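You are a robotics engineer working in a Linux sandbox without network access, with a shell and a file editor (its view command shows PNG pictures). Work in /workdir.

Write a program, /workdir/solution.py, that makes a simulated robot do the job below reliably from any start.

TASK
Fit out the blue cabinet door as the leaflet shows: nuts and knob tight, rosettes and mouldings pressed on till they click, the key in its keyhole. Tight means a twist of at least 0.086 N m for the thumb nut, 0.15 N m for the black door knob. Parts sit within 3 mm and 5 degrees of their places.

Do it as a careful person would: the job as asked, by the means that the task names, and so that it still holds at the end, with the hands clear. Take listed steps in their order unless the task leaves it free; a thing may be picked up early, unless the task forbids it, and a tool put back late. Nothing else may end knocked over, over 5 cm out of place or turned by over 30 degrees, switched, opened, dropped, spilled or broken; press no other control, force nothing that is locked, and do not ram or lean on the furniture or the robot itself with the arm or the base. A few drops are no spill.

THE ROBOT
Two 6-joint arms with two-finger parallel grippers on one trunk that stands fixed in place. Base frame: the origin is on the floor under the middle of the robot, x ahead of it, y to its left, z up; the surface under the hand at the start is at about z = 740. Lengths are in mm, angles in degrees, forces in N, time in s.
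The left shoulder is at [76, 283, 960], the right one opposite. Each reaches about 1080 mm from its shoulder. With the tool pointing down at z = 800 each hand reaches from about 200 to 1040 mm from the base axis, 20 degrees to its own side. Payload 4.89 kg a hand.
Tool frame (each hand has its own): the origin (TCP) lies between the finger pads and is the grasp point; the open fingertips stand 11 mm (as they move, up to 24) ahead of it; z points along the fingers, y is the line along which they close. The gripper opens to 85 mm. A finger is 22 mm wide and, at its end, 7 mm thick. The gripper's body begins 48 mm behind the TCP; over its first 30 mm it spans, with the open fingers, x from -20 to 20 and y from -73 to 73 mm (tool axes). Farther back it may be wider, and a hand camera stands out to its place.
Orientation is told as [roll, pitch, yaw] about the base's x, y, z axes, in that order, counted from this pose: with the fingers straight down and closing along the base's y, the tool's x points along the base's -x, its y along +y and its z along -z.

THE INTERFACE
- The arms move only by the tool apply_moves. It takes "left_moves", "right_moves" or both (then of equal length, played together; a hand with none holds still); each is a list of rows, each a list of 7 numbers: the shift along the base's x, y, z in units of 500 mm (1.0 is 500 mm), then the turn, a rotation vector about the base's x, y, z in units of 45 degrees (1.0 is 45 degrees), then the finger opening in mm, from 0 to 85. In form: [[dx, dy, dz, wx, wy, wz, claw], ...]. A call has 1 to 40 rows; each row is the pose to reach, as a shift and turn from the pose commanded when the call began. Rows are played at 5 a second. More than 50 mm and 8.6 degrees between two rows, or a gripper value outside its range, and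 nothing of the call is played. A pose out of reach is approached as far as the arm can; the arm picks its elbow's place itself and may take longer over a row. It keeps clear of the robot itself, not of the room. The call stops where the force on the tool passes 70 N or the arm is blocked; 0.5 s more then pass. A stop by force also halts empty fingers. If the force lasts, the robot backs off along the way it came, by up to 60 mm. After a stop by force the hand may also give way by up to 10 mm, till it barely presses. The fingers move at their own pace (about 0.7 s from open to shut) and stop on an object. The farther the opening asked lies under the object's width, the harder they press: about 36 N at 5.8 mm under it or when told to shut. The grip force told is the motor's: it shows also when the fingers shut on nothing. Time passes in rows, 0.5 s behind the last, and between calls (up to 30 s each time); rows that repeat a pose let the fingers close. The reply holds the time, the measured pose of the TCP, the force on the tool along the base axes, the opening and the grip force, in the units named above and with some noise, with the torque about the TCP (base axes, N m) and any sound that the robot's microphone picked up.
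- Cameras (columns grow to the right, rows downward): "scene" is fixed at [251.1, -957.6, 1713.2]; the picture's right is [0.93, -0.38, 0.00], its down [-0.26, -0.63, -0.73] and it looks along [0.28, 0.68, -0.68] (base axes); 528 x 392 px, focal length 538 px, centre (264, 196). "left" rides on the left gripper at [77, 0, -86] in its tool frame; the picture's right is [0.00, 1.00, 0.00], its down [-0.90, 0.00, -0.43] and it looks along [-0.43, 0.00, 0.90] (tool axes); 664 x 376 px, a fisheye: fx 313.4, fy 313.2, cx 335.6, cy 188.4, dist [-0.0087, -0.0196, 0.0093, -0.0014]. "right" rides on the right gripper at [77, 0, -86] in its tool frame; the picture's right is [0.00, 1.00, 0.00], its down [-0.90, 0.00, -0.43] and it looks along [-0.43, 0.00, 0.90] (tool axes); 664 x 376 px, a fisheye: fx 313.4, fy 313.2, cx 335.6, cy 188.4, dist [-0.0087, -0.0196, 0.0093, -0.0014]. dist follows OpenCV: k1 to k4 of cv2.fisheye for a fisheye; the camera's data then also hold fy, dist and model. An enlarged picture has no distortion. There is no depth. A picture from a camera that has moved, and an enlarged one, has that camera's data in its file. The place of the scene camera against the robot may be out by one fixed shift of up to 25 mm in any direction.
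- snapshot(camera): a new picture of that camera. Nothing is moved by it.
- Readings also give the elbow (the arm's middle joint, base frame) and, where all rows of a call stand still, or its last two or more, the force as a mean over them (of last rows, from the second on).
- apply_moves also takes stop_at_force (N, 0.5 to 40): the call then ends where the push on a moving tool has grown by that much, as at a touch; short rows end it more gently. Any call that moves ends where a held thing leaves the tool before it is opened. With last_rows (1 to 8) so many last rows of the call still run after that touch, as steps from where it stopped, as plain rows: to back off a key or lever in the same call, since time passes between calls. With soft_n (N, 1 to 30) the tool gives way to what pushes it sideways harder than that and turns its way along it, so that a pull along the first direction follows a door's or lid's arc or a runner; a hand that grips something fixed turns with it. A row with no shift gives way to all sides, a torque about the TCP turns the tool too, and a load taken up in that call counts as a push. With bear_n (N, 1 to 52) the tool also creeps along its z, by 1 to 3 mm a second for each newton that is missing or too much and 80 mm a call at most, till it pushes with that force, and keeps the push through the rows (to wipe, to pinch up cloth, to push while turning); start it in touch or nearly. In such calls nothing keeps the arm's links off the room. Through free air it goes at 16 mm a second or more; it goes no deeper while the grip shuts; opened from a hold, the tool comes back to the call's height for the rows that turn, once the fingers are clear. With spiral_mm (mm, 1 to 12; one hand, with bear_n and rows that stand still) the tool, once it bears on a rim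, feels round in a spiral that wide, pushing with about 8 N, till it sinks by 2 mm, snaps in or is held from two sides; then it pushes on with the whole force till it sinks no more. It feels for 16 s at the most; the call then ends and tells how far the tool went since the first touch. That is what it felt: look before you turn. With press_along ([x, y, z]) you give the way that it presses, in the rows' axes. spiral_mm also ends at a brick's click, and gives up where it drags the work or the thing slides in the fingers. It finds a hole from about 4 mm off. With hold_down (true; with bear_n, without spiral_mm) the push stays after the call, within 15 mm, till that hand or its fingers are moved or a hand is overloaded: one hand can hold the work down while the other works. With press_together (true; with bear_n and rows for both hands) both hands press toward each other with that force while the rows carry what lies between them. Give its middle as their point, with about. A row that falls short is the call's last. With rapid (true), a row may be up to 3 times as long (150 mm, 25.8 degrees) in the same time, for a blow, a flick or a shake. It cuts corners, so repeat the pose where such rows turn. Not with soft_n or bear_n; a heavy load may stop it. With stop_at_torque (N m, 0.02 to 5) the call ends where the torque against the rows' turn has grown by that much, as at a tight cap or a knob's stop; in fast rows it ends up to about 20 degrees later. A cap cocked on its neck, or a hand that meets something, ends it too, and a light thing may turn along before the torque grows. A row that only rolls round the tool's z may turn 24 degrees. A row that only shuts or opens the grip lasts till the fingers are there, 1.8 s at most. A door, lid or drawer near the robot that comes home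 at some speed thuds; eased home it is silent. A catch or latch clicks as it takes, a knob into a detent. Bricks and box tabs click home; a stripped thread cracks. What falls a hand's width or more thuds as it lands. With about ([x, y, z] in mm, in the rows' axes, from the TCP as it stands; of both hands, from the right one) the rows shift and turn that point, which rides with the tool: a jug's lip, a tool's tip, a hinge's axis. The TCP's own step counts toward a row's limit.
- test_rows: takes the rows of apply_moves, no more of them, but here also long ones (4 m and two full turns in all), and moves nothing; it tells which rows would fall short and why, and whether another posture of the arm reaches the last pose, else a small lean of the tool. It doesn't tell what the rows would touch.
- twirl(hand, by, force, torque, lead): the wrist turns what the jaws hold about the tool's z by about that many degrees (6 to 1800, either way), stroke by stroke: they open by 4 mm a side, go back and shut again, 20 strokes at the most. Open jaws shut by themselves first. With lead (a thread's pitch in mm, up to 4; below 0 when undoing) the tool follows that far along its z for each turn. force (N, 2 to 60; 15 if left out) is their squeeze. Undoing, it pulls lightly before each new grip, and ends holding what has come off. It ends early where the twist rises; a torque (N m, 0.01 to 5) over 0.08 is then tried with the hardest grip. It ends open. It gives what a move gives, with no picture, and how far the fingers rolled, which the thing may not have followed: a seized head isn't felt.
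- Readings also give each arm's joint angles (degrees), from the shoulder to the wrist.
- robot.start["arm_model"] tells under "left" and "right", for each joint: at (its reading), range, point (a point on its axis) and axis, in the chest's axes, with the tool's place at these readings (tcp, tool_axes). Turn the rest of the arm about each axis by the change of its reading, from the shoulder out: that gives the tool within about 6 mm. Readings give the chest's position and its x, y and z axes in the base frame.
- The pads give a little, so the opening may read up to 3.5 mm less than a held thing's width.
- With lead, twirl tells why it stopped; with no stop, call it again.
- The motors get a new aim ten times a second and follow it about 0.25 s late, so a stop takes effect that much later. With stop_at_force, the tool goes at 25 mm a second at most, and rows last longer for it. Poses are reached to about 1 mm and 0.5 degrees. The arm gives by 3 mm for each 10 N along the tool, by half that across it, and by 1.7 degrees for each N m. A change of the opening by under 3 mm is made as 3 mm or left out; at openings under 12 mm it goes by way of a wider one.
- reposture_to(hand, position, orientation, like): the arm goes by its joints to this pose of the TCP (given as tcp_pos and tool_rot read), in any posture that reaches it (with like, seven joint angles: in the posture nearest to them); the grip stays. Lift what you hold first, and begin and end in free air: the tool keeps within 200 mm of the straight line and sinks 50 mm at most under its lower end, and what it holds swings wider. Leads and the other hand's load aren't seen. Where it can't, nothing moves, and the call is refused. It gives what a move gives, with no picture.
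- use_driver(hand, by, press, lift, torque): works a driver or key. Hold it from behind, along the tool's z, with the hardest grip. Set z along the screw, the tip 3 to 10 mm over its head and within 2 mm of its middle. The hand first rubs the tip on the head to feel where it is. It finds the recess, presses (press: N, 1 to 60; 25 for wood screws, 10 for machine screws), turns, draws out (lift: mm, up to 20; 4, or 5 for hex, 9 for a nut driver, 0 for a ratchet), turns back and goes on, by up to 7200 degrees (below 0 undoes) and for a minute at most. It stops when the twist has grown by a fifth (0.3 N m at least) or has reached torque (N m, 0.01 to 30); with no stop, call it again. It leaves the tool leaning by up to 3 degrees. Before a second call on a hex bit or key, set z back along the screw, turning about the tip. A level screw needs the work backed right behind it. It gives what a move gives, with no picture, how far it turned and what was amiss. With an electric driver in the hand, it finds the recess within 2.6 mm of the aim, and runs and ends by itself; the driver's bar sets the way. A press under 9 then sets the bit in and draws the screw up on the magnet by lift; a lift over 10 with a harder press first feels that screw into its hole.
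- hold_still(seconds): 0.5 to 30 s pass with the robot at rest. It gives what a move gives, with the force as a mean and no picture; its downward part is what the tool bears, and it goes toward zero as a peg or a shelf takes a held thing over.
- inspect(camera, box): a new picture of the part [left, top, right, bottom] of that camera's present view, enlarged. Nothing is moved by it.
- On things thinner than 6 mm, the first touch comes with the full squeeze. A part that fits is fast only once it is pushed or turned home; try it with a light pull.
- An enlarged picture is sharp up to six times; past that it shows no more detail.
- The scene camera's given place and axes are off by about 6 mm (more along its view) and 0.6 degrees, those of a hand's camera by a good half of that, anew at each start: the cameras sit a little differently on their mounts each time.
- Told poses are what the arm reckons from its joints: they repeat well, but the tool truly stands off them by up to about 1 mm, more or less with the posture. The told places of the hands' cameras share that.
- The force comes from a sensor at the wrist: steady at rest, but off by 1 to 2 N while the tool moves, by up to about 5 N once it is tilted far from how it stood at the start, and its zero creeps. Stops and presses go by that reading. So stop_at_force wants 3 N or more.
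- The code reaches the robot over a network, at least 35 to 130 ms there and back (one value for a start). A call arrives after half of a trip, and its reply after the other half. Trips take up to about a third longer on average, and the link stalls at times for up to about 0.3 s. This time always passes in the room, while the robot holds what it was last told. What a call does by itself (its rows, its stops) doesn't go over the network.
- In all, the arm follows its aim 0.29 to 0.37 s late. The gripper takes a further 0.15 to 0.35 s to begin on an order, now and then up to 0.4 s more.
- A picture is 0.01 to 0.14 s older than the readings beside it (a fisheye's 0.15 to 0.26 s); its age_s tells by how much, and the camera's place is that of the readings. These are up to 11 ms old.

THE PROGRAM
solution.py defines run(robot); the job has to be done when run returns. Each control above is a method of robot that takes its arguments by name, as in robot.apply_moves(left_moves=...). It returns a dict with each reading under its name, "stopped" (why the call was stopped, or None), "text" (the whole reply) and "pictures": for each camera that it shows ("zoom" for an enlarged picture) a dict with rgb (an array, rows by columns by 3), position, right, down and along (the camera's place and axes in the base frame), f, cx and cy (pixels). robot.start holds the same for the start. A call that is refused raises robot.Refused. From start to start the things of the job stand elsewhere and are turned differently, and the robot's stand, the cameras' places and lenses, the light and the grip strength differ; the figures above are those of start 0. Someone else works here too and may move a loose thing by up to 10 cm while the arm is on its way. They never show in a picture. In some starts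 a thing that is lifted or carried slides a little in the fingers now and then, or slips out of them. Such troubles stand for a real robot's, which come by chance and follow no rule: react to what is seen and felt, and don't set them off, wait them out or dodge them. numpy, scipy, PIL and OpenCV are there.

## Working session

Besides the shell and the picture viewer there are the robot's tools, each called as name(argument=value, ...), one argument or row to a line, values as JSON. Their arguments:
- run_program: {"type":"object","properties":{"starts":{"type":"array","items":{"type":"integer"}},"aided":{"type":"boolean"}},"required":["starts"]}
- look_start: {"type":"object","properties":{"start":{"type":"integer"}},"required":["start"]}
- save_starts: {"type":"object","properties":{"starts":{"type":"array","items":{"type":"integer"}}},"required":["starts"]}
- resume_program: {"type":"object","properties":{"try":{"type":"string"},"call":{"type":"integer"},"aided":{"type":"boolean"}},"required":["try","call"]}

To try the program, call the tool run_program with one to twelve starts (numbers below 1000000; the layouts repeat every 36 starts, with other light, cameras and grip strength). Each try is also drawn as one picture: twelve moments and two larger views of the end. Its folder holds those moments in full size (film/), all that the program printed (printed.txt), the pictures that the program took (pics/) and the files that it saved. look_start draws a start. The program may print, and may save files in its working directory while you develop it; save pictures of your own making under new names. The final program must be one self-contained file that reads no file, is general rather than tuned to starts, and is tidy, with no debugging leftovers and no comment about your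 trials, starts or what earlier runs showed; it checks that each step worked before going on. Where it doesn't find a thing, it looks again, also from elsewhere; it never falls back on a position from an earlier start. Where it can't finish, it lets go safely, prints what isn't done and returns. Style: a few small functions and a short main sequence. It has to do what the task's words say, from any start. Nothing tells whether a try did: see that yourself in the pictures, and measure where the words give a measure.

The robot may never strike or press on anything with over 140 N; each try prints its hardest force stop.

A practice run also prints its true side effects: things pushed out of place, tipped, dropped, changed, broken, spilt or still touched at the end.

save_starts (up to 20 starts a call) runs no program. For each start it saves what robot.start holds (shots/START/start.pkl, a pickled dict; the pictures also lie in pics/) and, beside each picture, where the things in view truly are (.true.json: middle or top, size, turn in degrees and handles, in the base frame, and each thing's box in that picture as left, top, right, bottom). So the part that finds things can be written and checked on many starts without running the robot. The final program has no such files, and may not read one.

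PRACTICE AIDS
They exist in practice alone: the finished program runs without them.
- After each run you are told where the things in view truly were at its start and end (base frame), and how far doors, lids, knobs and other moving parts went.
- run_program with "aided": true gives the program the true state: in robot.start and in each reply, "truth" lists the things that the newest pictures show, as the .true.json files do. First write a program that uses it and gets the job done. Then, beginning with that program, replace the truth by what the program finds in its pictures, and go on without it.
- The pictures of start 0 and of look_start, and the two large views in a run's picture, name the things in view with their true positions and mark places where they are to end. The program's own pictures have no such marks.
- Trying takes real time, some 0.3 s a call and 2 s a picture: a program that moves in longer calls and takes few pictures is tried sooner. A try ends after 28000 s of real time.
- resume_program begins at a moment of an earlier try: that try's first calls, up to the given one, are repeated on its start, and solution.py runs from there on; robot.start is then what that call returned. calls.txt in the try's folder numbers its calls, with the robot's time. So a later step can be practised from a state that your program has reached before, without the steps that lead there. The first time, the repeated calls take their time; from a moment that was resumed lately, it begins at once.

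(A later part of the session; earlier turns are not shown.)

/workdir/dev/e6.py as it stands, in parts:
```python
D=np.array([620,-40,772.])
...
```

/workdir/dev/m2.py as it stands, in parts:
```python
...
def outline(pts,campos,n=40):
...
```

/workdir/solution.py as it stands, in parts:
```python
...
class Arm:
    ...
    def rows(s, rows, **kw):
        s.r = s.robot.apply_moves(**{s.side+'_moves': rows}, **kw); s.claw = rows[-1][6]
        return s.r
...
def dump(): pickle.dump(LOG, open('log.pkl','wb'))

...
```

View /tmp/a.png

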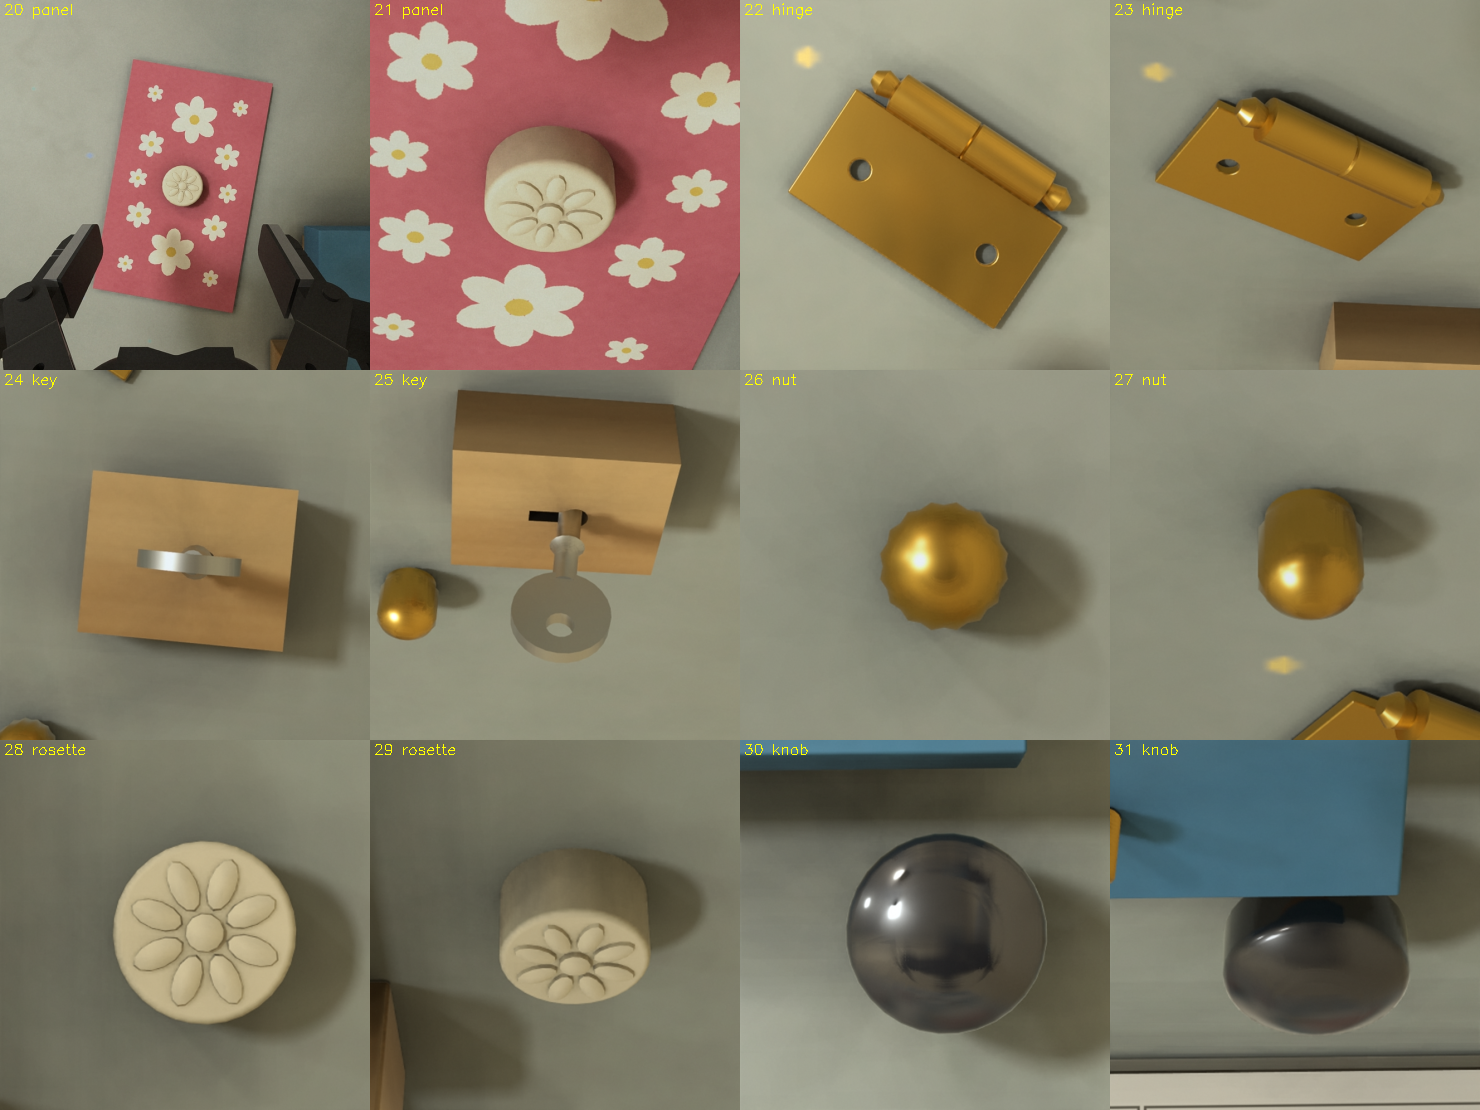

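View /tmp/b.png

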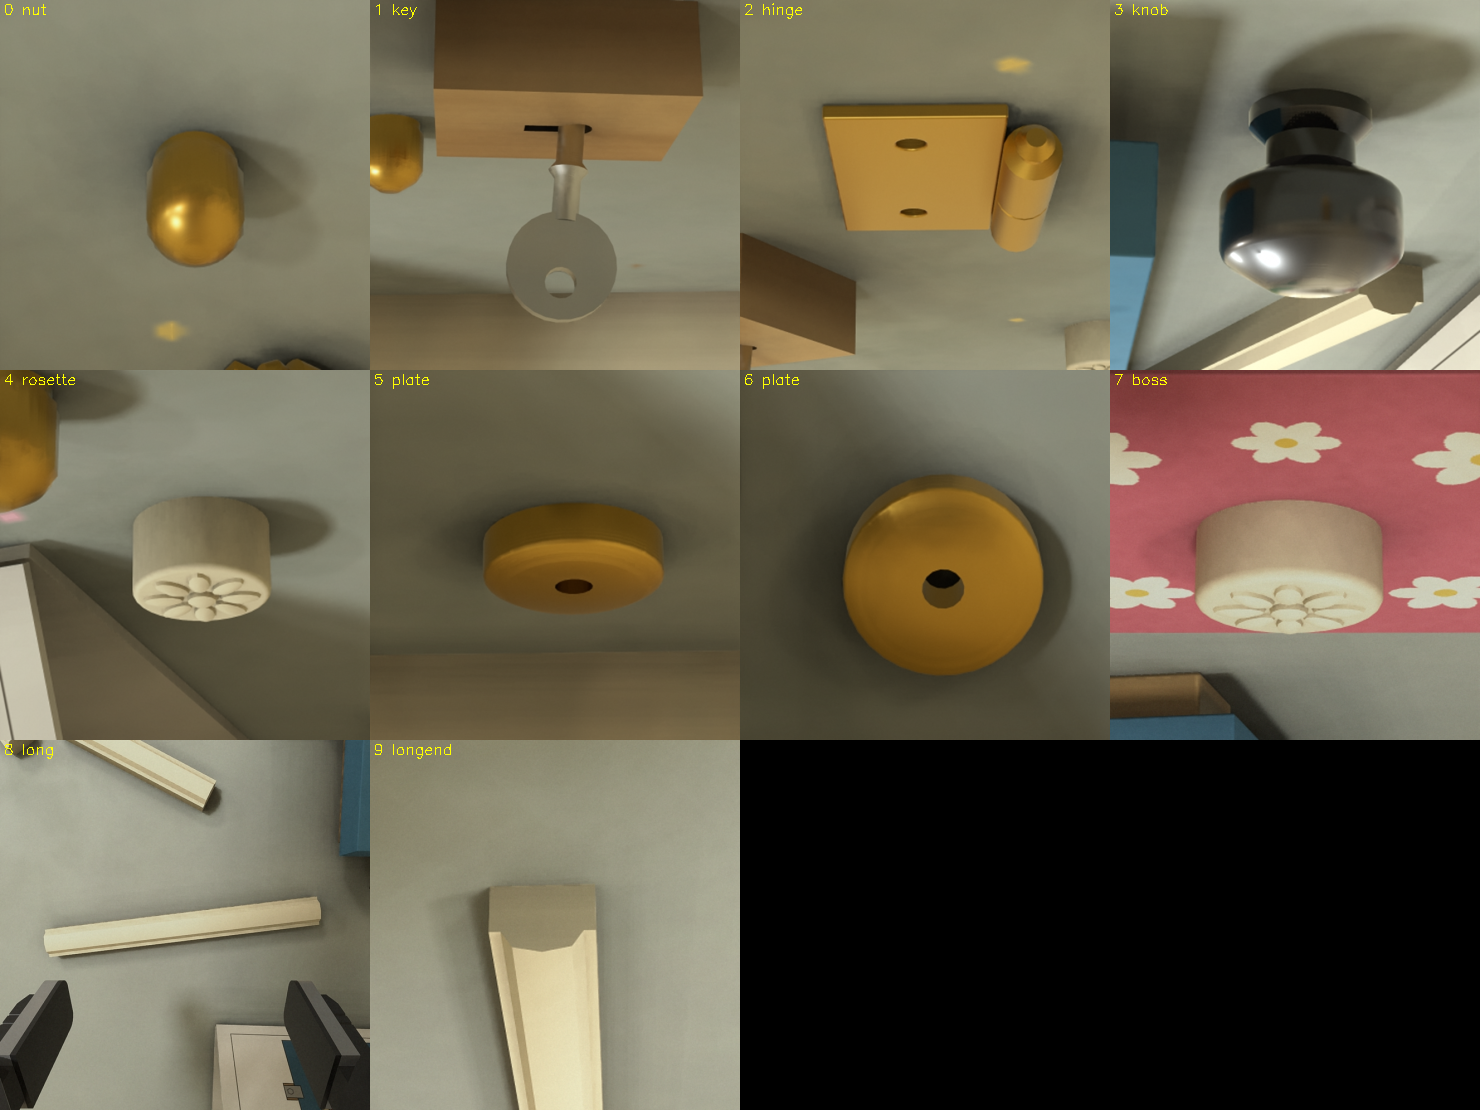

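View /tmp/c.png

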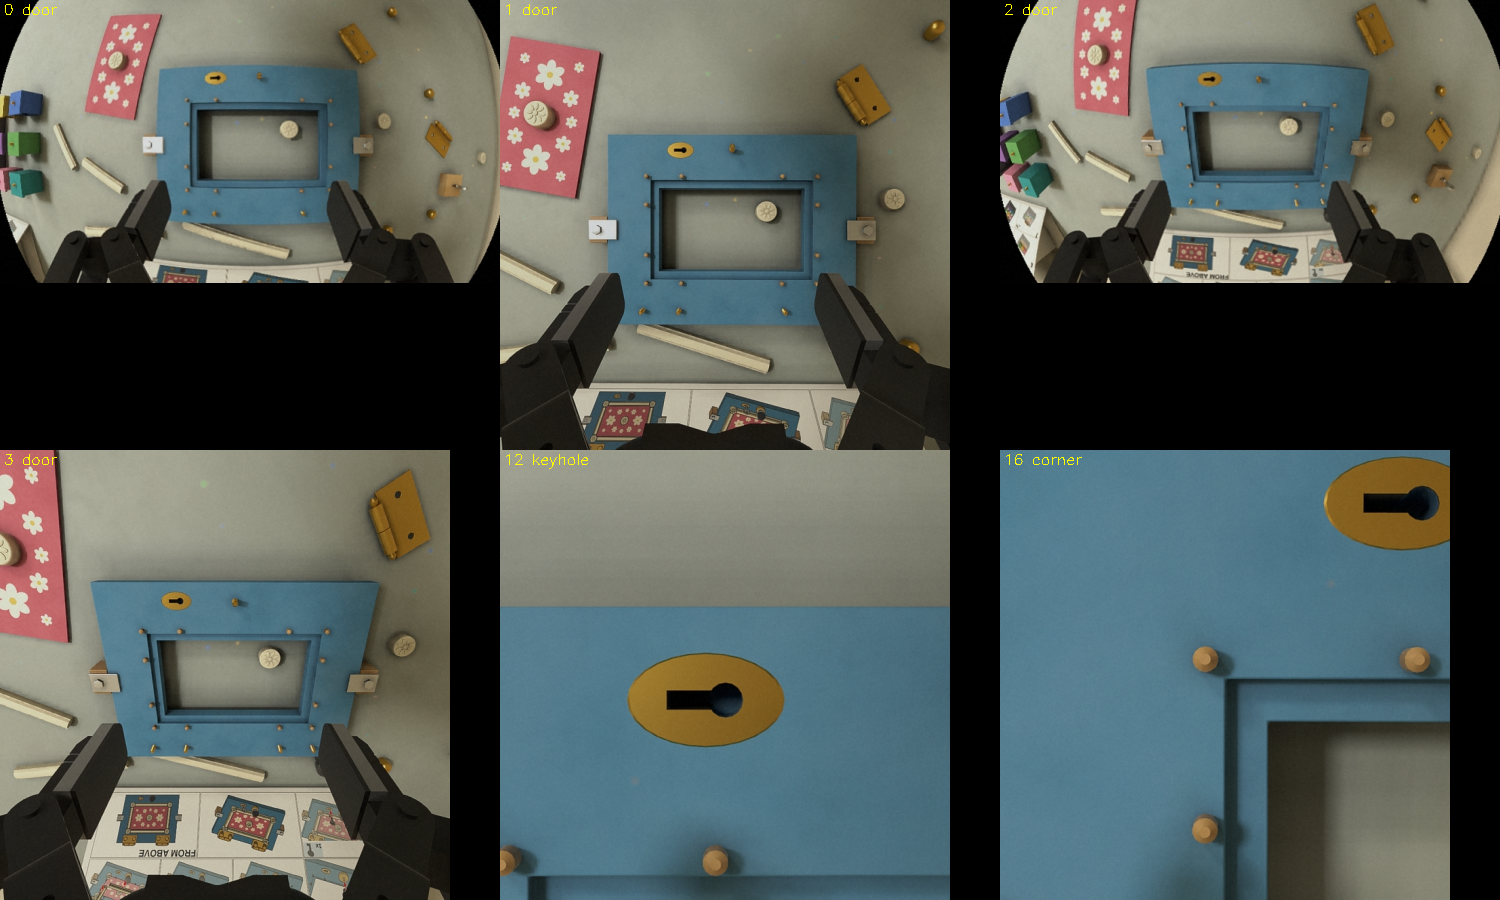

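```bash
cd /workdir; df -h . | tail -1; grep -h -A3 "^twirl" runs/006_start0/printed.txt | cut -c1-600 | head -20; cat runs/006_start0/calls.txt | grep -n twirl | cut -c1-200; ls runs/008_start0/pics | head -4; cat runs/008_start0/pics/$(ls runs/008_start0/pics | grep json | head -1); python - <<'E'
import pickle,numpy as np
T=pickle.load(open('/workdir/dev/truth.pkl','rb')); D=pickle.load(open('/workdir/dev/doors.pkl','rb'))
print([len(T[s]) for s in range(20)]); print([tuple(int(v) for v in D[s]) for s in range(20)])
print({t['foot_top_z'][0] for s in range(20) for t in T[s]})
L=pickle.load(open('/workdir/runs/004_start0/log.pkl','rb'))
for i in (1,3,12,20): print({k:v for k,v in L[i].items() if k in('f','cx','cy','box')}, L[i]['rgb'].shape)
E
```

```text
/dev/vda        252G  1.7G   80G   3% /
twirl t 111.2 left [716.5  67.  812. ] [   0.4   -0.7 -170.1] F [ 0.5 -0.1 -0.5] M [ 0.02  0.07 -0.01] w 26.4 0.0 stop:  ['fingers rolled: 1070.0', 'strokes: 7']
55.81606197357178
9 twirl [251, 162, 419, 329] 3.57 times; it has an f, cx and cy of its own
twirl t 172.8 left [716.1  66.8 810.2] [  -0.3   -0.8 -170.6] F [ 0.1  0.1 -0.9] M [-0.02  0.01  0.  ] w 26.4 0.0 stop:  ['fingers rolled: 900.0', 'strokes: 6']
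58.852004289627075
10 twirl [251, 162, 419, 329] 3.57 times; it has an f, cx and cy of its own
twirl t 205.8 left [716.6  67.  810. ] [-0.4  0.9 -9.4] F [ 0.2  0.6 -0.3] M [-0.08  0.03  0.  ] w 26.4 0.1 stop: the twist at the wrist rose to the torque asked for ['fingers rolled: 181.0', 'strokes: 4', 'stopped: the twist at the wrist rose to the torque asked for']
31.667813062667847
11 twirl [251, 162, 419, 329] 3.57 times; it has an f, cx and cy of its own
time_s: 205.8
35:35 111.2 s twirl
37:37 172.8 s twirl
39:39 205.8 s twirl
000_left.json
000_left.png
000_right.json
000_right.png
{"position": [484.0, 344.1, 1149.4], "right": [-0.0, 1.0, -0.0004], "down": [0.9042, 0.0002, 0.4271], "along": [0.4271, -0.0003, -0.9042], "f": 313.4, "cx": 335.6, "cy": 188.4, "fy": 313.2, "dist": [-0.0087, -0.0196, 0.0093, -0.0014], "model": "fisheye", "age_s": 0.206}[16, 16, 16, 16, 16, 16, 16, 16, 16, 16, 16, 16, 16, 16, 16, 16, 16, 16, 16, 16]
[(622, -38, 1), (714, -42, -1), (664, -44, -1), (766, -42, 1), (666, -40, 1), (716, -40, 1), (616, 58, -1), (618, -40, 1), (760, -38, 1), (666, -36, 1), (614, 16, 1), (666, -42, -1), (616, 14, 1), (710, 4, -1), (618, 12, 1), (714, -38, 1), (760, 22, -1), (618, -38, 1), (666, -42, -1), (710, -36, 1)]
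{747.0, 740.0}
{'f': 397.7, 'cx': 330.9, 'cy': 332.8, 'box': [146, 0, 526, 376]} (664, 664, 3)
{'f': 400.6, 'cx': 335.8, 'cy': 332.8, 'box': [145, 0, 523, 376]} (664, 664, 3)
{'f': 1274.6, 'cx': 334.4, 'cy': 333.6, 'box': [257, 110, 413, 266]} (664, 664, 3)
{'f': 394.7, 'cx': 330.9, 'cy': 332.8, 'box': [145, 0, 527, 376]} (664, 664, 3)
```

```bash
mkdir -p /workdir/src; cd /workdir; cat > src/a_geometry.py <<'E'
"""Fits out the blue cabinet door in the leaflet's order.

Lengths are in mm, angles in degrees. A pose is [x, y, z, roll, pitch, yaw] in the base frame, a frame its 4 x 4
matrix. A hand's frame has its origin at the TCP, the fingers along -z, closing along y, and the camera toward -x.
"""
import itertools
from collections import namedtuple

import cv2
import numpy as np
from scipy.spatial.transform import Rotation

# ---------------------------------------------------------------- geometry

TABLE, DOOR_TOP = 740.0, 772.0

# An upright box with rounded corners, in the frame of the thing that it belongs to.
Prism = namedtuple('Prism', 'x y half_x half_y corner bottom top')


def disc(radius, bottom, top, x=0, y=0):
    return Prism(x, y, radius, radius, radius, bottom, top)


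def block(x0, x1, y0, y1, bottom, top):
    return Prism((x0 + x1) / 2, (y0 + y1) / 2, abs(x1 - x0) / 2, abs(y1 - y0) / 2, 0, bottom, top)


def frames(poses):
    poses = np.asarray(poses, float)
    result = np.zeros(poses.shape[:-1] + (4, 4))
    turns = Rotation.from_euler('xyz', poses[..., 3:].reshape(-1, 3), degrees=True)
    result[..., :3, :3] = turns.as_matrix().reshape(poses.shape[:-1] + (3, 3))
    result[..., :3, 3], result[..., 3, 3] = poses[..., :3], 1
    return result


def frame(x=0, y=0, z=0, yaw=0, pitch=0, roll=0):
    return frames([x, y, z, roll, pitch, yaw])


def poses_of(matrices):
    turns = Rotation.from_matrix(matrices[..., :3, :3]).as_euler('xyz', degrees=True)
    return np.concatenate([matrices[..., :3, 3], turns], -1)


def apply(matrices, points):
    return np.asarray(points) @ np.swapaxes(matrices[..., :3, :3], -1, -2) + matrices[..., None, :3, 3]


def inverse(matrix):
    return np.linalg.inv(matrix)


def length(vectors):
    return np.linalg.norm(vectors, axis=-1)


def unit(vectors):
    return vectors / (length(vectors)[..., None] + 1e-9)


def wrap(angle, period=360):
    return (angle + period / 2) % period - period / 2


def raised(pose, height):
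    return pose + np.array([0, 0, height, 0, 0, 0])


def rim(prism, z, spacing=3.0):
    """Points round the prism's outline at the height z, counter-clockwise."""
    turn = np.radians(np.linspace(0, 90, 13 if prism.corner else 1))
    corners = [np.array([sx * (prism.half_x - prism.corner), sy * (prism.half_y - prism.corner)])
               + prism.corner * np.c_[np.cos(turn + i * np.pi / 2), np.sin(turn + i * np.pi / 2)]
               for i, (sx, sy) in enumerate([(1, 1), (-1, 1), (-1, -1), (1, -1)])]
    flat = np.vstack(corners) + [prism.x, prism.y]
    return resample(np.c_[flat, np.full(len(flat), z)], spacing)


def resample(loop, spacing):
    """Evenly spaced points along a closed polygon."""
    loop = np.vstack([loop, loop[0]])
    along = np.r_[0, np.cumsum(length(np.diff(loop, axis=0)))]
    count = max(24, int(along[-1] / spacing))
    steps = (np.arange(count) + 0.5) * along[-1] / count
    return np.stack([np.interp(steps, along, column) for column in loop.T], -1)


def cloud(prisms, spacing=3.0):
    return np.vstack([rim(prism, z, spacing) for prism in prisms for z in (prism.bottom, prism.top)])


def distance(prism, points):
    """Signed distance of the points (in its own frame) from a prism."""
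    qx = np.abs(points[..., 0] - prism.x) - prism.half_x + prism.corner
    qy = np.abs(points[..., 1] - prism.y) - prism.half_y + prism.corner
    side = np.hypot(np.maximum(qx, 0), np.maximum(qy, 0)) + np.minimum(np.maximum(qx, qy), 0) - prism.corner
    up = np.maximum(points[..., 2] - prism.top, prism.bottom - points[..., 2])
    return np.hypot(np.maximum(side, 0), np.maximum(up, 0)) + np.minimum(np.maximum(side, up), 0)


# ---------------------------------------------------------------- the bench, in the frame of the door's top face

STUDS = [(97, y) for y in (107, 63, -63, -107)]
KNOB_STUD, KEYHOLE = (-96, 0), (-96, -58)
CORNERS = [(x, y) for x in (64, -64) for y in (102, -102)]
DOWELS = CORNERS + [(x, y) for x in (64, -64) for y in (60, -60)] + [(x, y) for x in (30, -30) for y in (102, -102)]
DOOR = [block(s * 51, s * 115, -150, 150, -32, 0) for s in (1, -1)] \
    + [block(-115, 115, s * 89, s * 150, -32, 0) for s in (1, -1)] \
    + [block(-18, 18, s * 138, s * 177, -32, 11) for s in (1, -1)] \
    + [disc(3, 0, 13, *stud) for stud in STUDS] + [disc(3, 0, 18, *KNOB_STUD)] \
    + [disc(2.5, 0, 8, *dowel) for dowel in DOWELS]
ROOM = [block(-400, 600, -1200, 700, -90, -32.5),  # table
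        block(-900, 600, 620, 900, -90, 1200), block(420, 700, -1200, 900, -90, 1200),  # walls
        block(-125, 190, -800, -465, -32, 95), block(170, 420, -1100, -520, -32, 240)]  # the next work place
WORK_AREA = block(-330, 410, -480, 600, -32, 60)
LEAFLET_LEAN, LEAFLET_WIDTH, LEAFLET_HEIGHT = 31, 420, 304
E
cat > src/b_arm.py <<'E'


# ---------------------------------------------------------------- arms

class Trouble(Exception):
    """A step did not work out."""


def fingertip(opening):
    """How far the fingertips stand ahead of the TCP."""
    return np.sqrt(57.15 ** 2 - (opening / 2 - 5.5) ** 2) - 33


def finger(opening, side):
    """Points on one finger's end, in the hand's frame."""
    profile = [(0, 0), (3.5, 0), (7, 0), (10, 6), (13.5, 6), (0, 8), (0, 18), (13.5, 18), (0, 30), (13.5, 30)]
    return np.array([(x, side * (opening / 2 + y), z - fingertip(opening))
                     for x in np.linspace(-11, 11, 5) for y, z in profile])


def gripper(opening):
    """Balls (x, y, z, radius) in the hand's frame that cover the gripper and its camera, with a margin."""
    knuckle = np.array([opening / 2 + 19, 46 - fingertip(opening)])
    links = [knuckle + share * ([54, 70] - knuckle) for share in (0, 0.33, 0.67, 1)]
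    balls = [(x, s * y, z, 17) for y, z in links for x in (-7, 7) for s in (1, -1)]
    balls += [(0, y, 70, 24) for y in (-25, 0, 25)] + [(0, 0, z, 52) for z in (110, 150, 190)]
    balls += [(-80, y, 98, 30) for y in (-15, 15)] + [(42, 0, 102, 28)]
    tips = np.vstack([finger(opening, 1), finger(opening, -1)])
    return np.vstack([np.c_[tips, np.zeros(len(tips))], balls])


class Arm:
    CAMERA = np.array([[0, 0.9031, 0.4292, -77], [1, 0, 0, 0], [0, 0.4292, -0.9031, 86], [0, 0, 0, 1]])

    def __init__(self, robot, side):
        self.robot, self.side, self.reply = robot, side, robot.start
        self.sign = 1 if side == 'left' else -1
        self.shoulder = np.array([60, self.sign * 420, 960.0])
        self.rest = np.array([300, 290 if side == 'left' else -400, 1060, 0, 0, 0.0])
        self.claw = 85.0
        self.camera_error = np.eye(4)
        self.door = None

    def reading(self, name):
        return np.array(self.reply[f'{self.side}_{name}'], float)

    @property
    def pose(self):
        return self.unwound(np.r_[self.reading('tcp_pos'), self.reading('tool_rot')])

    @property
    def width(self):
        return float(self.reading('grip_width'))

    def heading(self, wrist):
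        out = wrist[..., :2] - self.shoulder[:2]
        return np.arctan2(out[..., 1], out[..., 0]) + self.sign * np.arcsin(np.minimum(133.3 / length(out), 1))

    def unwound(self, poses):
        """The poses with their yaw counted the way round that the wrist can turn."""
        poses = np.array(poses, float)
        heading = np.degrees(self.heading(poses))
        poses[..., 5] = heading + wrap(poses[..., 5] - heading)
        return poses

    def links(self, hands):
        """For each hand frame: balls that cover the wrist and forearm, and how much reach is left."""
        up = hands[:, :3, 2]
        wrist = hands[:, :3, 3] + 242.2 * up
        heading = self.heading(wrist)
        ahead = np.c_[np.cos(heading), np.sin(heading), 0 * heading]
        left = np.cross([0, 0, 1], ahead)
        axis = unit(np.cross(left, up))
        bend = wrist - 99.7 * axis
        forearm = bend + self.sign * 127 * left
        out, rise = ((bend - self.shoulder) * ahead).sum(1), bend[:, 2] - self.shoulder[2]
        span = np.hypot(out, rise)
        lift = np.arctan2(rise, out) + np.arccos(np.clip((425 ** 2 + span ** 2 - 392 ** 2) / (850 * span), -1, 1))
        elbow = self.shoulder + 425 * (np.cos(lift)[:, None] * ahead + np.sin(lift)[:, None] * [0, 0, 1])
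        centres = [wrist, bend] + [forearm + share * (elbow - forearm) for share in (0, 0.25, 0.5, 1)]
        roll = np.degrees(np.arccos(np.clip((axis * hands[:, :3, 0]).sum(1), -1, 1)))
        spare = np.minimum.reduce([808 - span, span - 200, out - 40, 167 - roll])
        return np.stack(centres, 1), np.array([68, 68, 70, 62, 62, 78]), spare

    def gaps(self, poses, opening, obstacles, load=None):
        """For each pose, the gap left to each obstacle, and last the reach that is left. Under zero is a clash."""
        hands = frames(np.atleast_2d(poses))
        balls = gripper(opening) if load is None else np.vstack([gripper(opening), np.c_[load, 0 * load[:, 0]]])
        centres, radii, spare = self.links(hands)
        points = np.concatenate([apply(hands, balls[:, :3]), centres], 1).astype(np.float32)
        radii = np.r_[balls[:, 3], radii]
        gaps = []
        for place, prisms in obstacles:
            local = apply(inverse(place).astype(np.float32), points)
            gaps += [(distance(prism, local) - radii).min(1) for prism in prisms]
        return np.stack(gaps + [spare], 1)

    def call(self, control, **arguments):
        self.reply = getattr(self.robot, control)(**arguments)
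        return self.reply['stopped']

    def play(self, rows, **options):
        self.claw = rows[-1][6]
        return self.call('apply_moves', **{self.side + '_moves': np.array(rows, float).tolist()}, **options)

    def move(self, target, claw=None, step=44, **options):
        """Goes in a straight line. Returns why the move was stopped, or None."""
        way = line(self.pose, self.unwound(target), step)
        for first in range(0, len(way), 20):
            here, ahead = frames(self.pose), frames(way[first:first + 20])
            turns = Rotation.from_matrix(ahead[:, :3, :3] @ here[:3, :3].T).as_rotvec(degrees=True)
            openings = np.full(len(ahead), self.claw if claw is None else claw)
            stop = self.play(np.c_[(ahead[:, :3, 3] - here[:3, 3]) / 500, turns / 45, openings], **options)
            if stop:
                return stop
        return None

    def stay(self, claw=None, rows=3, **options):
        return self.play([[0] * 6 + [self.claw if claw is None else claw]] * rows, **options)

    def picture(self, box):
        """An enlarged picture of a box of the hand camera's view, taken at rest."""
        self.call('inspect', camera=self.side, box=[int(edge) for edge in box])
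        return View(self.reply['pictures']['zoom'], self.camera_error, frames(self.pose), self.width)


def line(start, end, step=44):
    """Poses on the straight way to the end, no farther apart than a row may be."""
    count = int(max(length(end[:3] - start[:3]) / step, length(end[3:] - start[3:]) / 7.5)) + 1
    return np.linspace(start, end, count + 1)[1:]
E
cat > src/c_view.py <<'E'


# ---------------------------------------------------------------- pictures

class View:
    """A picture with its camera."""

    def __init__(self, picture, error=np.eye(4), hand=None, opening=85):
        self.rgb = np.ascontiguousarray(picture['rgb'])
        self.told = np.eye(4)
        self.told[:3] = np.array([picture[name] for name in ('right', 'down', 'along', 'position')]).T
        self.camera = self.told @ error
        self.focal, self.centre = picture['f'], np.array([picture['cx'], picture['cy']])
        self.fisheye = picture.get('model') == 'fisheye'
        self.free = np.ones(self.rgb.shape[:2], np.uint8)
        self.shades = cv2.GaussianBlur(np.sqrt(self.rgb.astype(np.float32)), (0, 0), 0.9)
        if hand is not None:
            self.hide_fingers(hand, opening)

    def hide_fingers(self, hand, opening):
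        for side in (1, -1):
            root = [(x, side * y, 55) for x in (-22, 22) for y in (opening / 2 - 8, 76)]
            points = np.vstack([finger(opening, side) + shift for shift in ([-2, -2 * side, -2], [2, 2 * side, -2])]
                               + [root])
            cv2.fillConvexPoly(self.free, cv2.convexHull(self.pixels(apply(hand, points)).astype(np.int32)), 0)

    @property
    def eye(self):
        return self.camera[:3, 3]

    def pixels(self, points, camera=None):
        camera = self.camera if camera is None else camera
        local = (points - camera[:3, 3]) @ camera[:3, :3]
        if self.fisheye:
            return self.centre + self.focal * unit(local[..., :2]) * np.arccos(unit(local)[..., 2:])
        return self.centre + self.focal * local[..., :2] / np.maximum(local[..., 2:], 1)

    def sample(self, image, pixels, how=cv2.INTER_LINEAR):
        return cv2.remap(image, np.clip(pixels, -9, 9999).astype(np.float32), None, how)

    def sees(self, pixels):
        return self.sample(self.free, pixels, cv2.INTER_NEAREST) > 0

    def edges(self, pixels, normals, reach):
        """How far along each normal the strongest edge within reach (pixels) lies, and its strength."""
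        offsets = np.linspace(-1, 1, 33) * np.maximum(reach, 2)[:, None]
        probes = pixels[:, None] + offsets[..., None] * normals[:, None]
        steps = length(self.sample(self.shades, probes + 0.8 * normals[:, None], cv2.INTER_CUBIC)
                       - self.sample(self.shades, probes - 0.8 * normals[:, None], cv2.INTER_CUBIC))
        best, each = steps.argmax(1), np.arange(len(steps))
        usable = (best % 32 > 0) & self.sees(probes + 3 * normals[:, None]).all(1) \
            & self.sees(probes - 3 * normals[:, None]).all(1)
        return offsets[each, best], steps[each, best] * usable


def top_view(view, place, area, z, scale):
    """The picture as a map of the plane at the height z of a frame: colours, what is seen, and each cell's point."""
    x = np.arange(area.x - area.half_x, area.x + area.half_x, scale)
    y = np.arange(area.y - area.half_y, area.y + area.half_y, scale)
    points = apply(place, np.stack(np.broadcast_arrays(x[:, None], y[None], z), -1))
    pixels = view.pixels(points)
    return view.sample(view.rgb, pixels).astype(np.float32), view.sees(pixels), points


def fit_edges(views, outline, placing, start, reaches, stiffness=0.02):
    """Finds the values that lay a model's edges on those of the pictures.

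    outline(eye) gives closed loops in the model's frame, as seen from that point; placing(values, view) gives the
    model's frame and the camera's. Returns the values and the share of the visible edge points that found an edge.
    """
    values, share = np.array(start, float), 0
    for reach in reaches:
        slopes, misses, strengths, visible = [], [], [], 0
        for view in views:
            place, camera = placing(values, view)
            loops = outline(apply(inverse(place), [camera[:3, 3]])[0])
            points = np.vstack(loops)

            def pixels(trial):
                model, lens = placing(trial, view)
                return view.pixels(apply(model, points), lens)

            at = pixels(values)
            parts = np.split(at, np.cumsum([len(loop) for loop in loops])[:-1])
            normals = unit(np.vstack([np.roll(part, 1, 0) - np.roll(part, -1, 0) for part in parts]))[:, ::-1] * [1, -1]
            zoom = view.focal / np.maximum((apply(place, points) - camera[:3, 3]) @ camera[:3, 2], 1)
            offset, strength = view.edges(at, normals, reach * zoom)
            moves = [((pixels(values + 0.05 * nudge) - at) * normals).sum(1) / 0.05 for nudge in np.eye(len(values))]
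            slopes.append(np.stack(moves, 1) / zoom[:, None])
            misses.append(offset / zoom)
            strengths.append(strength)
            visible += view.sees(at[:, None]).sum()
        slopes, misses, trust = np.vstack(slopes), np.concatenate(misses), np.concatenate(strengths) > 0.25
        change = np.zeros(len(values))
        for tolerance in reach * np.array([1, 0.5, 0.25, 0.15, 0.15, 0.15]):
            weighted = slopes.T * trust / (1 + ((misses - slopes @ change) / tolerance) ** 2)
            change = np.linalg.solve(weighted @ slopes + stiffness * np.eye(len(values)),
                                     weighted @ misses - stiffness * (values - start))
        values += change
        share = (trust & (np.abs(misses - slopes @ change) < 0.4 * reach)).sum() / max(visible, 20)
    return values, share


def rough_door(views):
    """The door's frame, to a few mm, from where the pictures show a blue frame of its size."""
    votes, scale = 0, 2.0
    for view in views:
        colours, seen, points = top_view(view, np.eye(4), block(300, 1100, -500, 500, 0, 0), DOOR_TOP, scale)
        seen &= colours.sum(2) > 120
        blue = (colours[..., 2] - colours[..., 0]) / (colours.sum(2) + 30)
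        if seen.any():
            votes = votes + seen * np.where(blue - np.median(blue[seen]) > 0.08, 1, -1) * (1 if view.fisheye else 0.5)
    grid, best = np.moveaxis(np.mgrid[-110:111, -110:111, 0:1][..., 0], 0, -1) * scale, []
    for yaw in range(-30, 31, 2):
        x, y, _ = np.moveaxis(np.abs(apply(frame(yaw=-yaw), grid)), -1, 0)
        shape = 2.0 * ((x < 115) & (y < 150) & ((x > 51) | (y > 89))) - ((x < 130) & (y < 165))
        score = cv2.filter2D(votes.astype(np.float32), -1, shape.astype(np.float32), borderType=cv2.BORDER_CONSTANT)
        best.append((score.max(), *points.reshape(-1, 3)[score.argmax()], yaw))
    return frame(*max(best)[1:])


def calibrate(views, door):
    """The door's frame, the camera's error on its mount and the fit's share, from one hand's pictures of the door."""
    outer = [rim(block(-115, 115, -150, 150, 0, 0), 0)]
    inner = [rim(block(-60, 60, -98, 98, 0, 0), 0), rim(block(-51, 51, -89, 89, 0, 0), -5)]

    def placing(values, view):
        return door @ frame(values[0], values[1], 0, values[2]), view.told @ frames(values[3:])

    values, _ = fit_edges(views, lambda eye: outer, placing, np.zeros(9), (14, 10, 6, 3))
    values, share = fit_edges(views, lambda eye: outer + inner, placing, values, (1.5, 1, 0.8))
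    return placing(values, views[0])[0], frames(values[3:]), share
E
cat > dev/log.py <<'E'


# ---- dev only
import pickle as _pk
_LOG = []
_picture = Arm.picture
def _logged(self, box):
    v = _picture(self, box)
    p = dict(self.reply['pictures']['zoom']); p['rgb'] = cv2.imencode('.png', v.rgb)[1]
    _LOG.append(dict(pic=p, error=self.camera_error, pose=self.pose, width=self.width, side=self.side, door=self.door, truth=self.reply.get('truth'), t=self.reply.get('time_s'), tag=getattr(self, 'tag', '')))
    return v
Arm.picture = _logged
_run = run
def run(robot):
    try:
        _run(robot)
    finally:
        _pk.dump(_LOG, open('log.pkl', 'wb'))
E
cat > dev/s1.py <<'E'


def run(robot):
    arms = [Arm(robot, 'right'), Arm(robot, 'left')]
    door = rough_door([View(p) for p in robot.start['pictures'].values()])
    for a in arms: a.move(a.rest)
    wall = [(door, ROOM + DOOR + [block(200, 420, -330, 330, -32, 240)])]
    for a in arms:
        views = []; a.tag = 'cal'
        x, y = door[:2, 3]
        h = np.degrees(a.heading(door[:3, 3]))
        a.move(np.array([x - 30, y, 1040, 0, 0, 0.]))
        for dx, z, yaw in ((-30, 1000, 0), (0, 910, h - 115), (0, 910, h), (0, 910, h + 115)):
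            s = a.move(np.array([x + dx, y, z, 0, 0, yaw])); a.stay(rows=1)
            if s: print('stop', s)
            views.append(a.picture([40, 0, 624, 345]))
        a.door, a.camera_error, share = calibrate(views, door)
        print(a.side, poses_of(a.door).round(2), poses_of(a.camera_error).round(2), round(share, 2))
        a.move(np.array([x - 30, y, 1050, 0, 0, 0.])); a.tag = 'survey'
        for Y in ((-60, -320) if a.sign < 0 else (170, 410)):
            for X in ((-190, 10, 220) if abs(Y) < 200 else (220, 10, -190)):
                P = apply(door, [[X, Y, 0]])[0]
                c = [np.array([P[0] - 20 - bx, P[1] - by, 1050, 0, 0, 0.]) for bx in range(0, 300, 20) for by in (0, 40 * a.sign, 80 * a.sign)]
                ok = a.gaps(np.array(c), 85, wall).min(1) > 0
                if not ok.any(): print('no view', X, Y); continue
                s = a.move(c[int(ok.argmax())]); a.stay(rows=1)
                if s: print('stop', X, Y, s)
                a.picture([90, 0, 580, 300])
        a.move(a.rest)
    print('t', a.reply['time_s'])
E
cat > build.sh <<'E'
#!/bin/sh
cd /workdir; cat src/[a-z]_*.py "$@" > solution.py; python -c "import solution"
E
chmod +x build.sh; ./build.sh dev/s1.py dev/log.py; python - <<'E'
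import pickle, time, numpy as np
from solution import *
for s in (0,3,6):
    st=pickle.load(open(f'shots/{s}/start.pkl','rb'))
    t=time.time(); print(poses_of(rough_door([View(p) for p in st['pictures'].values()])), time.time()-t)
class R: start=st
a=Arm(R,'left'); print(a.links(frames([a.pose])), st['left_elbow']); print(frames(a.pose)@a.CAMERA, View(st['pictures']['left']).told)
print(a.links(frames([a.rest])), a.gaps(a.rest,85,[(frame(620,-44,772),ROOM)]))
a=Arm(R,'right'); print(a.links(frames([a.pose])), st['right_elbow'],a.gaps(a.rest,85,[(frame(620,-44,772),ROOM)]))
E
```

```text
[622. -30. 772.   0.   0.   0.] 0.3812274932861328
[766. -38. 772.   0.   0.   0.] 0.37001514434814453
[616.  60. 772.   0.   0.   0.] 0.35777831077575684
(array([[[ 517.6       ,  488.9       , 1281.1       ],
        [ 427.46607852,  446.28584533, 1281.1       ],
        [ 373.18325356,  561.1003693 , 1281.1       ],
        [ 286.99309511,  522.09293253, 1306.71556342],
        [ 200.80293667,  483.08549576, 1332.33112684],
        [  28.42261979,  405.07062222, 1383.56225367]]]), array([68, 68, 70, 62, 62, 78]), array([141.69581993])) [31.0, 399.2, 1384.1]
[[-6.20065511e-17  9.03100000e-01  4.29200000e-01  4.40600000e+02]
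 [ 1.00000000e+00  5.59981163e-17  2.66132117e-17  4.88900000e+02]
 [ 0.00000000e+00  4.29200000e-01 -9.03100000e-01  1.12490000e+03]
 [ 0.00000000e+00  0.00000000e+00  0.00000000e+00  1.00000000e+00]] [[-2.0000e-04  9.0280e-01  4.3000e-01  4.4150e+02]
 [ 1.0000e+00  7.0000e-04 -9.0000e-04  4.8880e+02]
 [-1.1000e-03  4.3000e-01 -9.0280e-01  1.1238e+03]
 [ 0.0000e+00  0.0000e+00  0.0000e+00  1.0000e+00]]
(array([[[ 300.        ,  290.        , 1302.2       ],
        [ 200.30949618,  288.62398129, 1302.2       ],
        [ 198.55669401,  415.61188499, 1302.2       ],
        [ 100.54467067,  415.83418422, 1301.92707342],
        [   2.53264733,  416.05648345, 1301.65414685],
        [-193.49139935,  416.50108191, 1301.1082937 ]]]), array([68, 68, 70, 62, 62, 78]), array([98.482934])) [[309.94396973  81.49893188 670.         777.63000488 914.83050537
   98.482934  ]]
(array([[[ 559.49926222,  -29.77728211, 1245.09963111],
        [ 469.78147818,  -73.26065238, 1245.17525057],
        [ 525.17154455, -187.54512441, 1245.17525057],
        [ 441.50375254, -229.8464928 , 1273.75453393],
        [ 357.83596053, -272.14786119, 1302.33381729],
        [ 190.50037651, -356.75059797, 1359.492384  ]]]), array([68, 68, 70, 62, 62, 78]), array([141.2419661])) [187.1, -351.1, 1360.2] [[309.94396973 778.16314697 670.         265.86096191 472.1000061
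   60.87694294]]
```

```bash
cd /workdir; sed -i 's/np.array(\[300, 290 if side/np.array([330, 295 if side/' src/b_arm.py; sed -i 's/calibrate(views, door)/calibrate(views, rough_door(views[:1]))/' dev/s1.py; ./build.sh dev/s1.py dev/log.py
```

```text
(no output)
```

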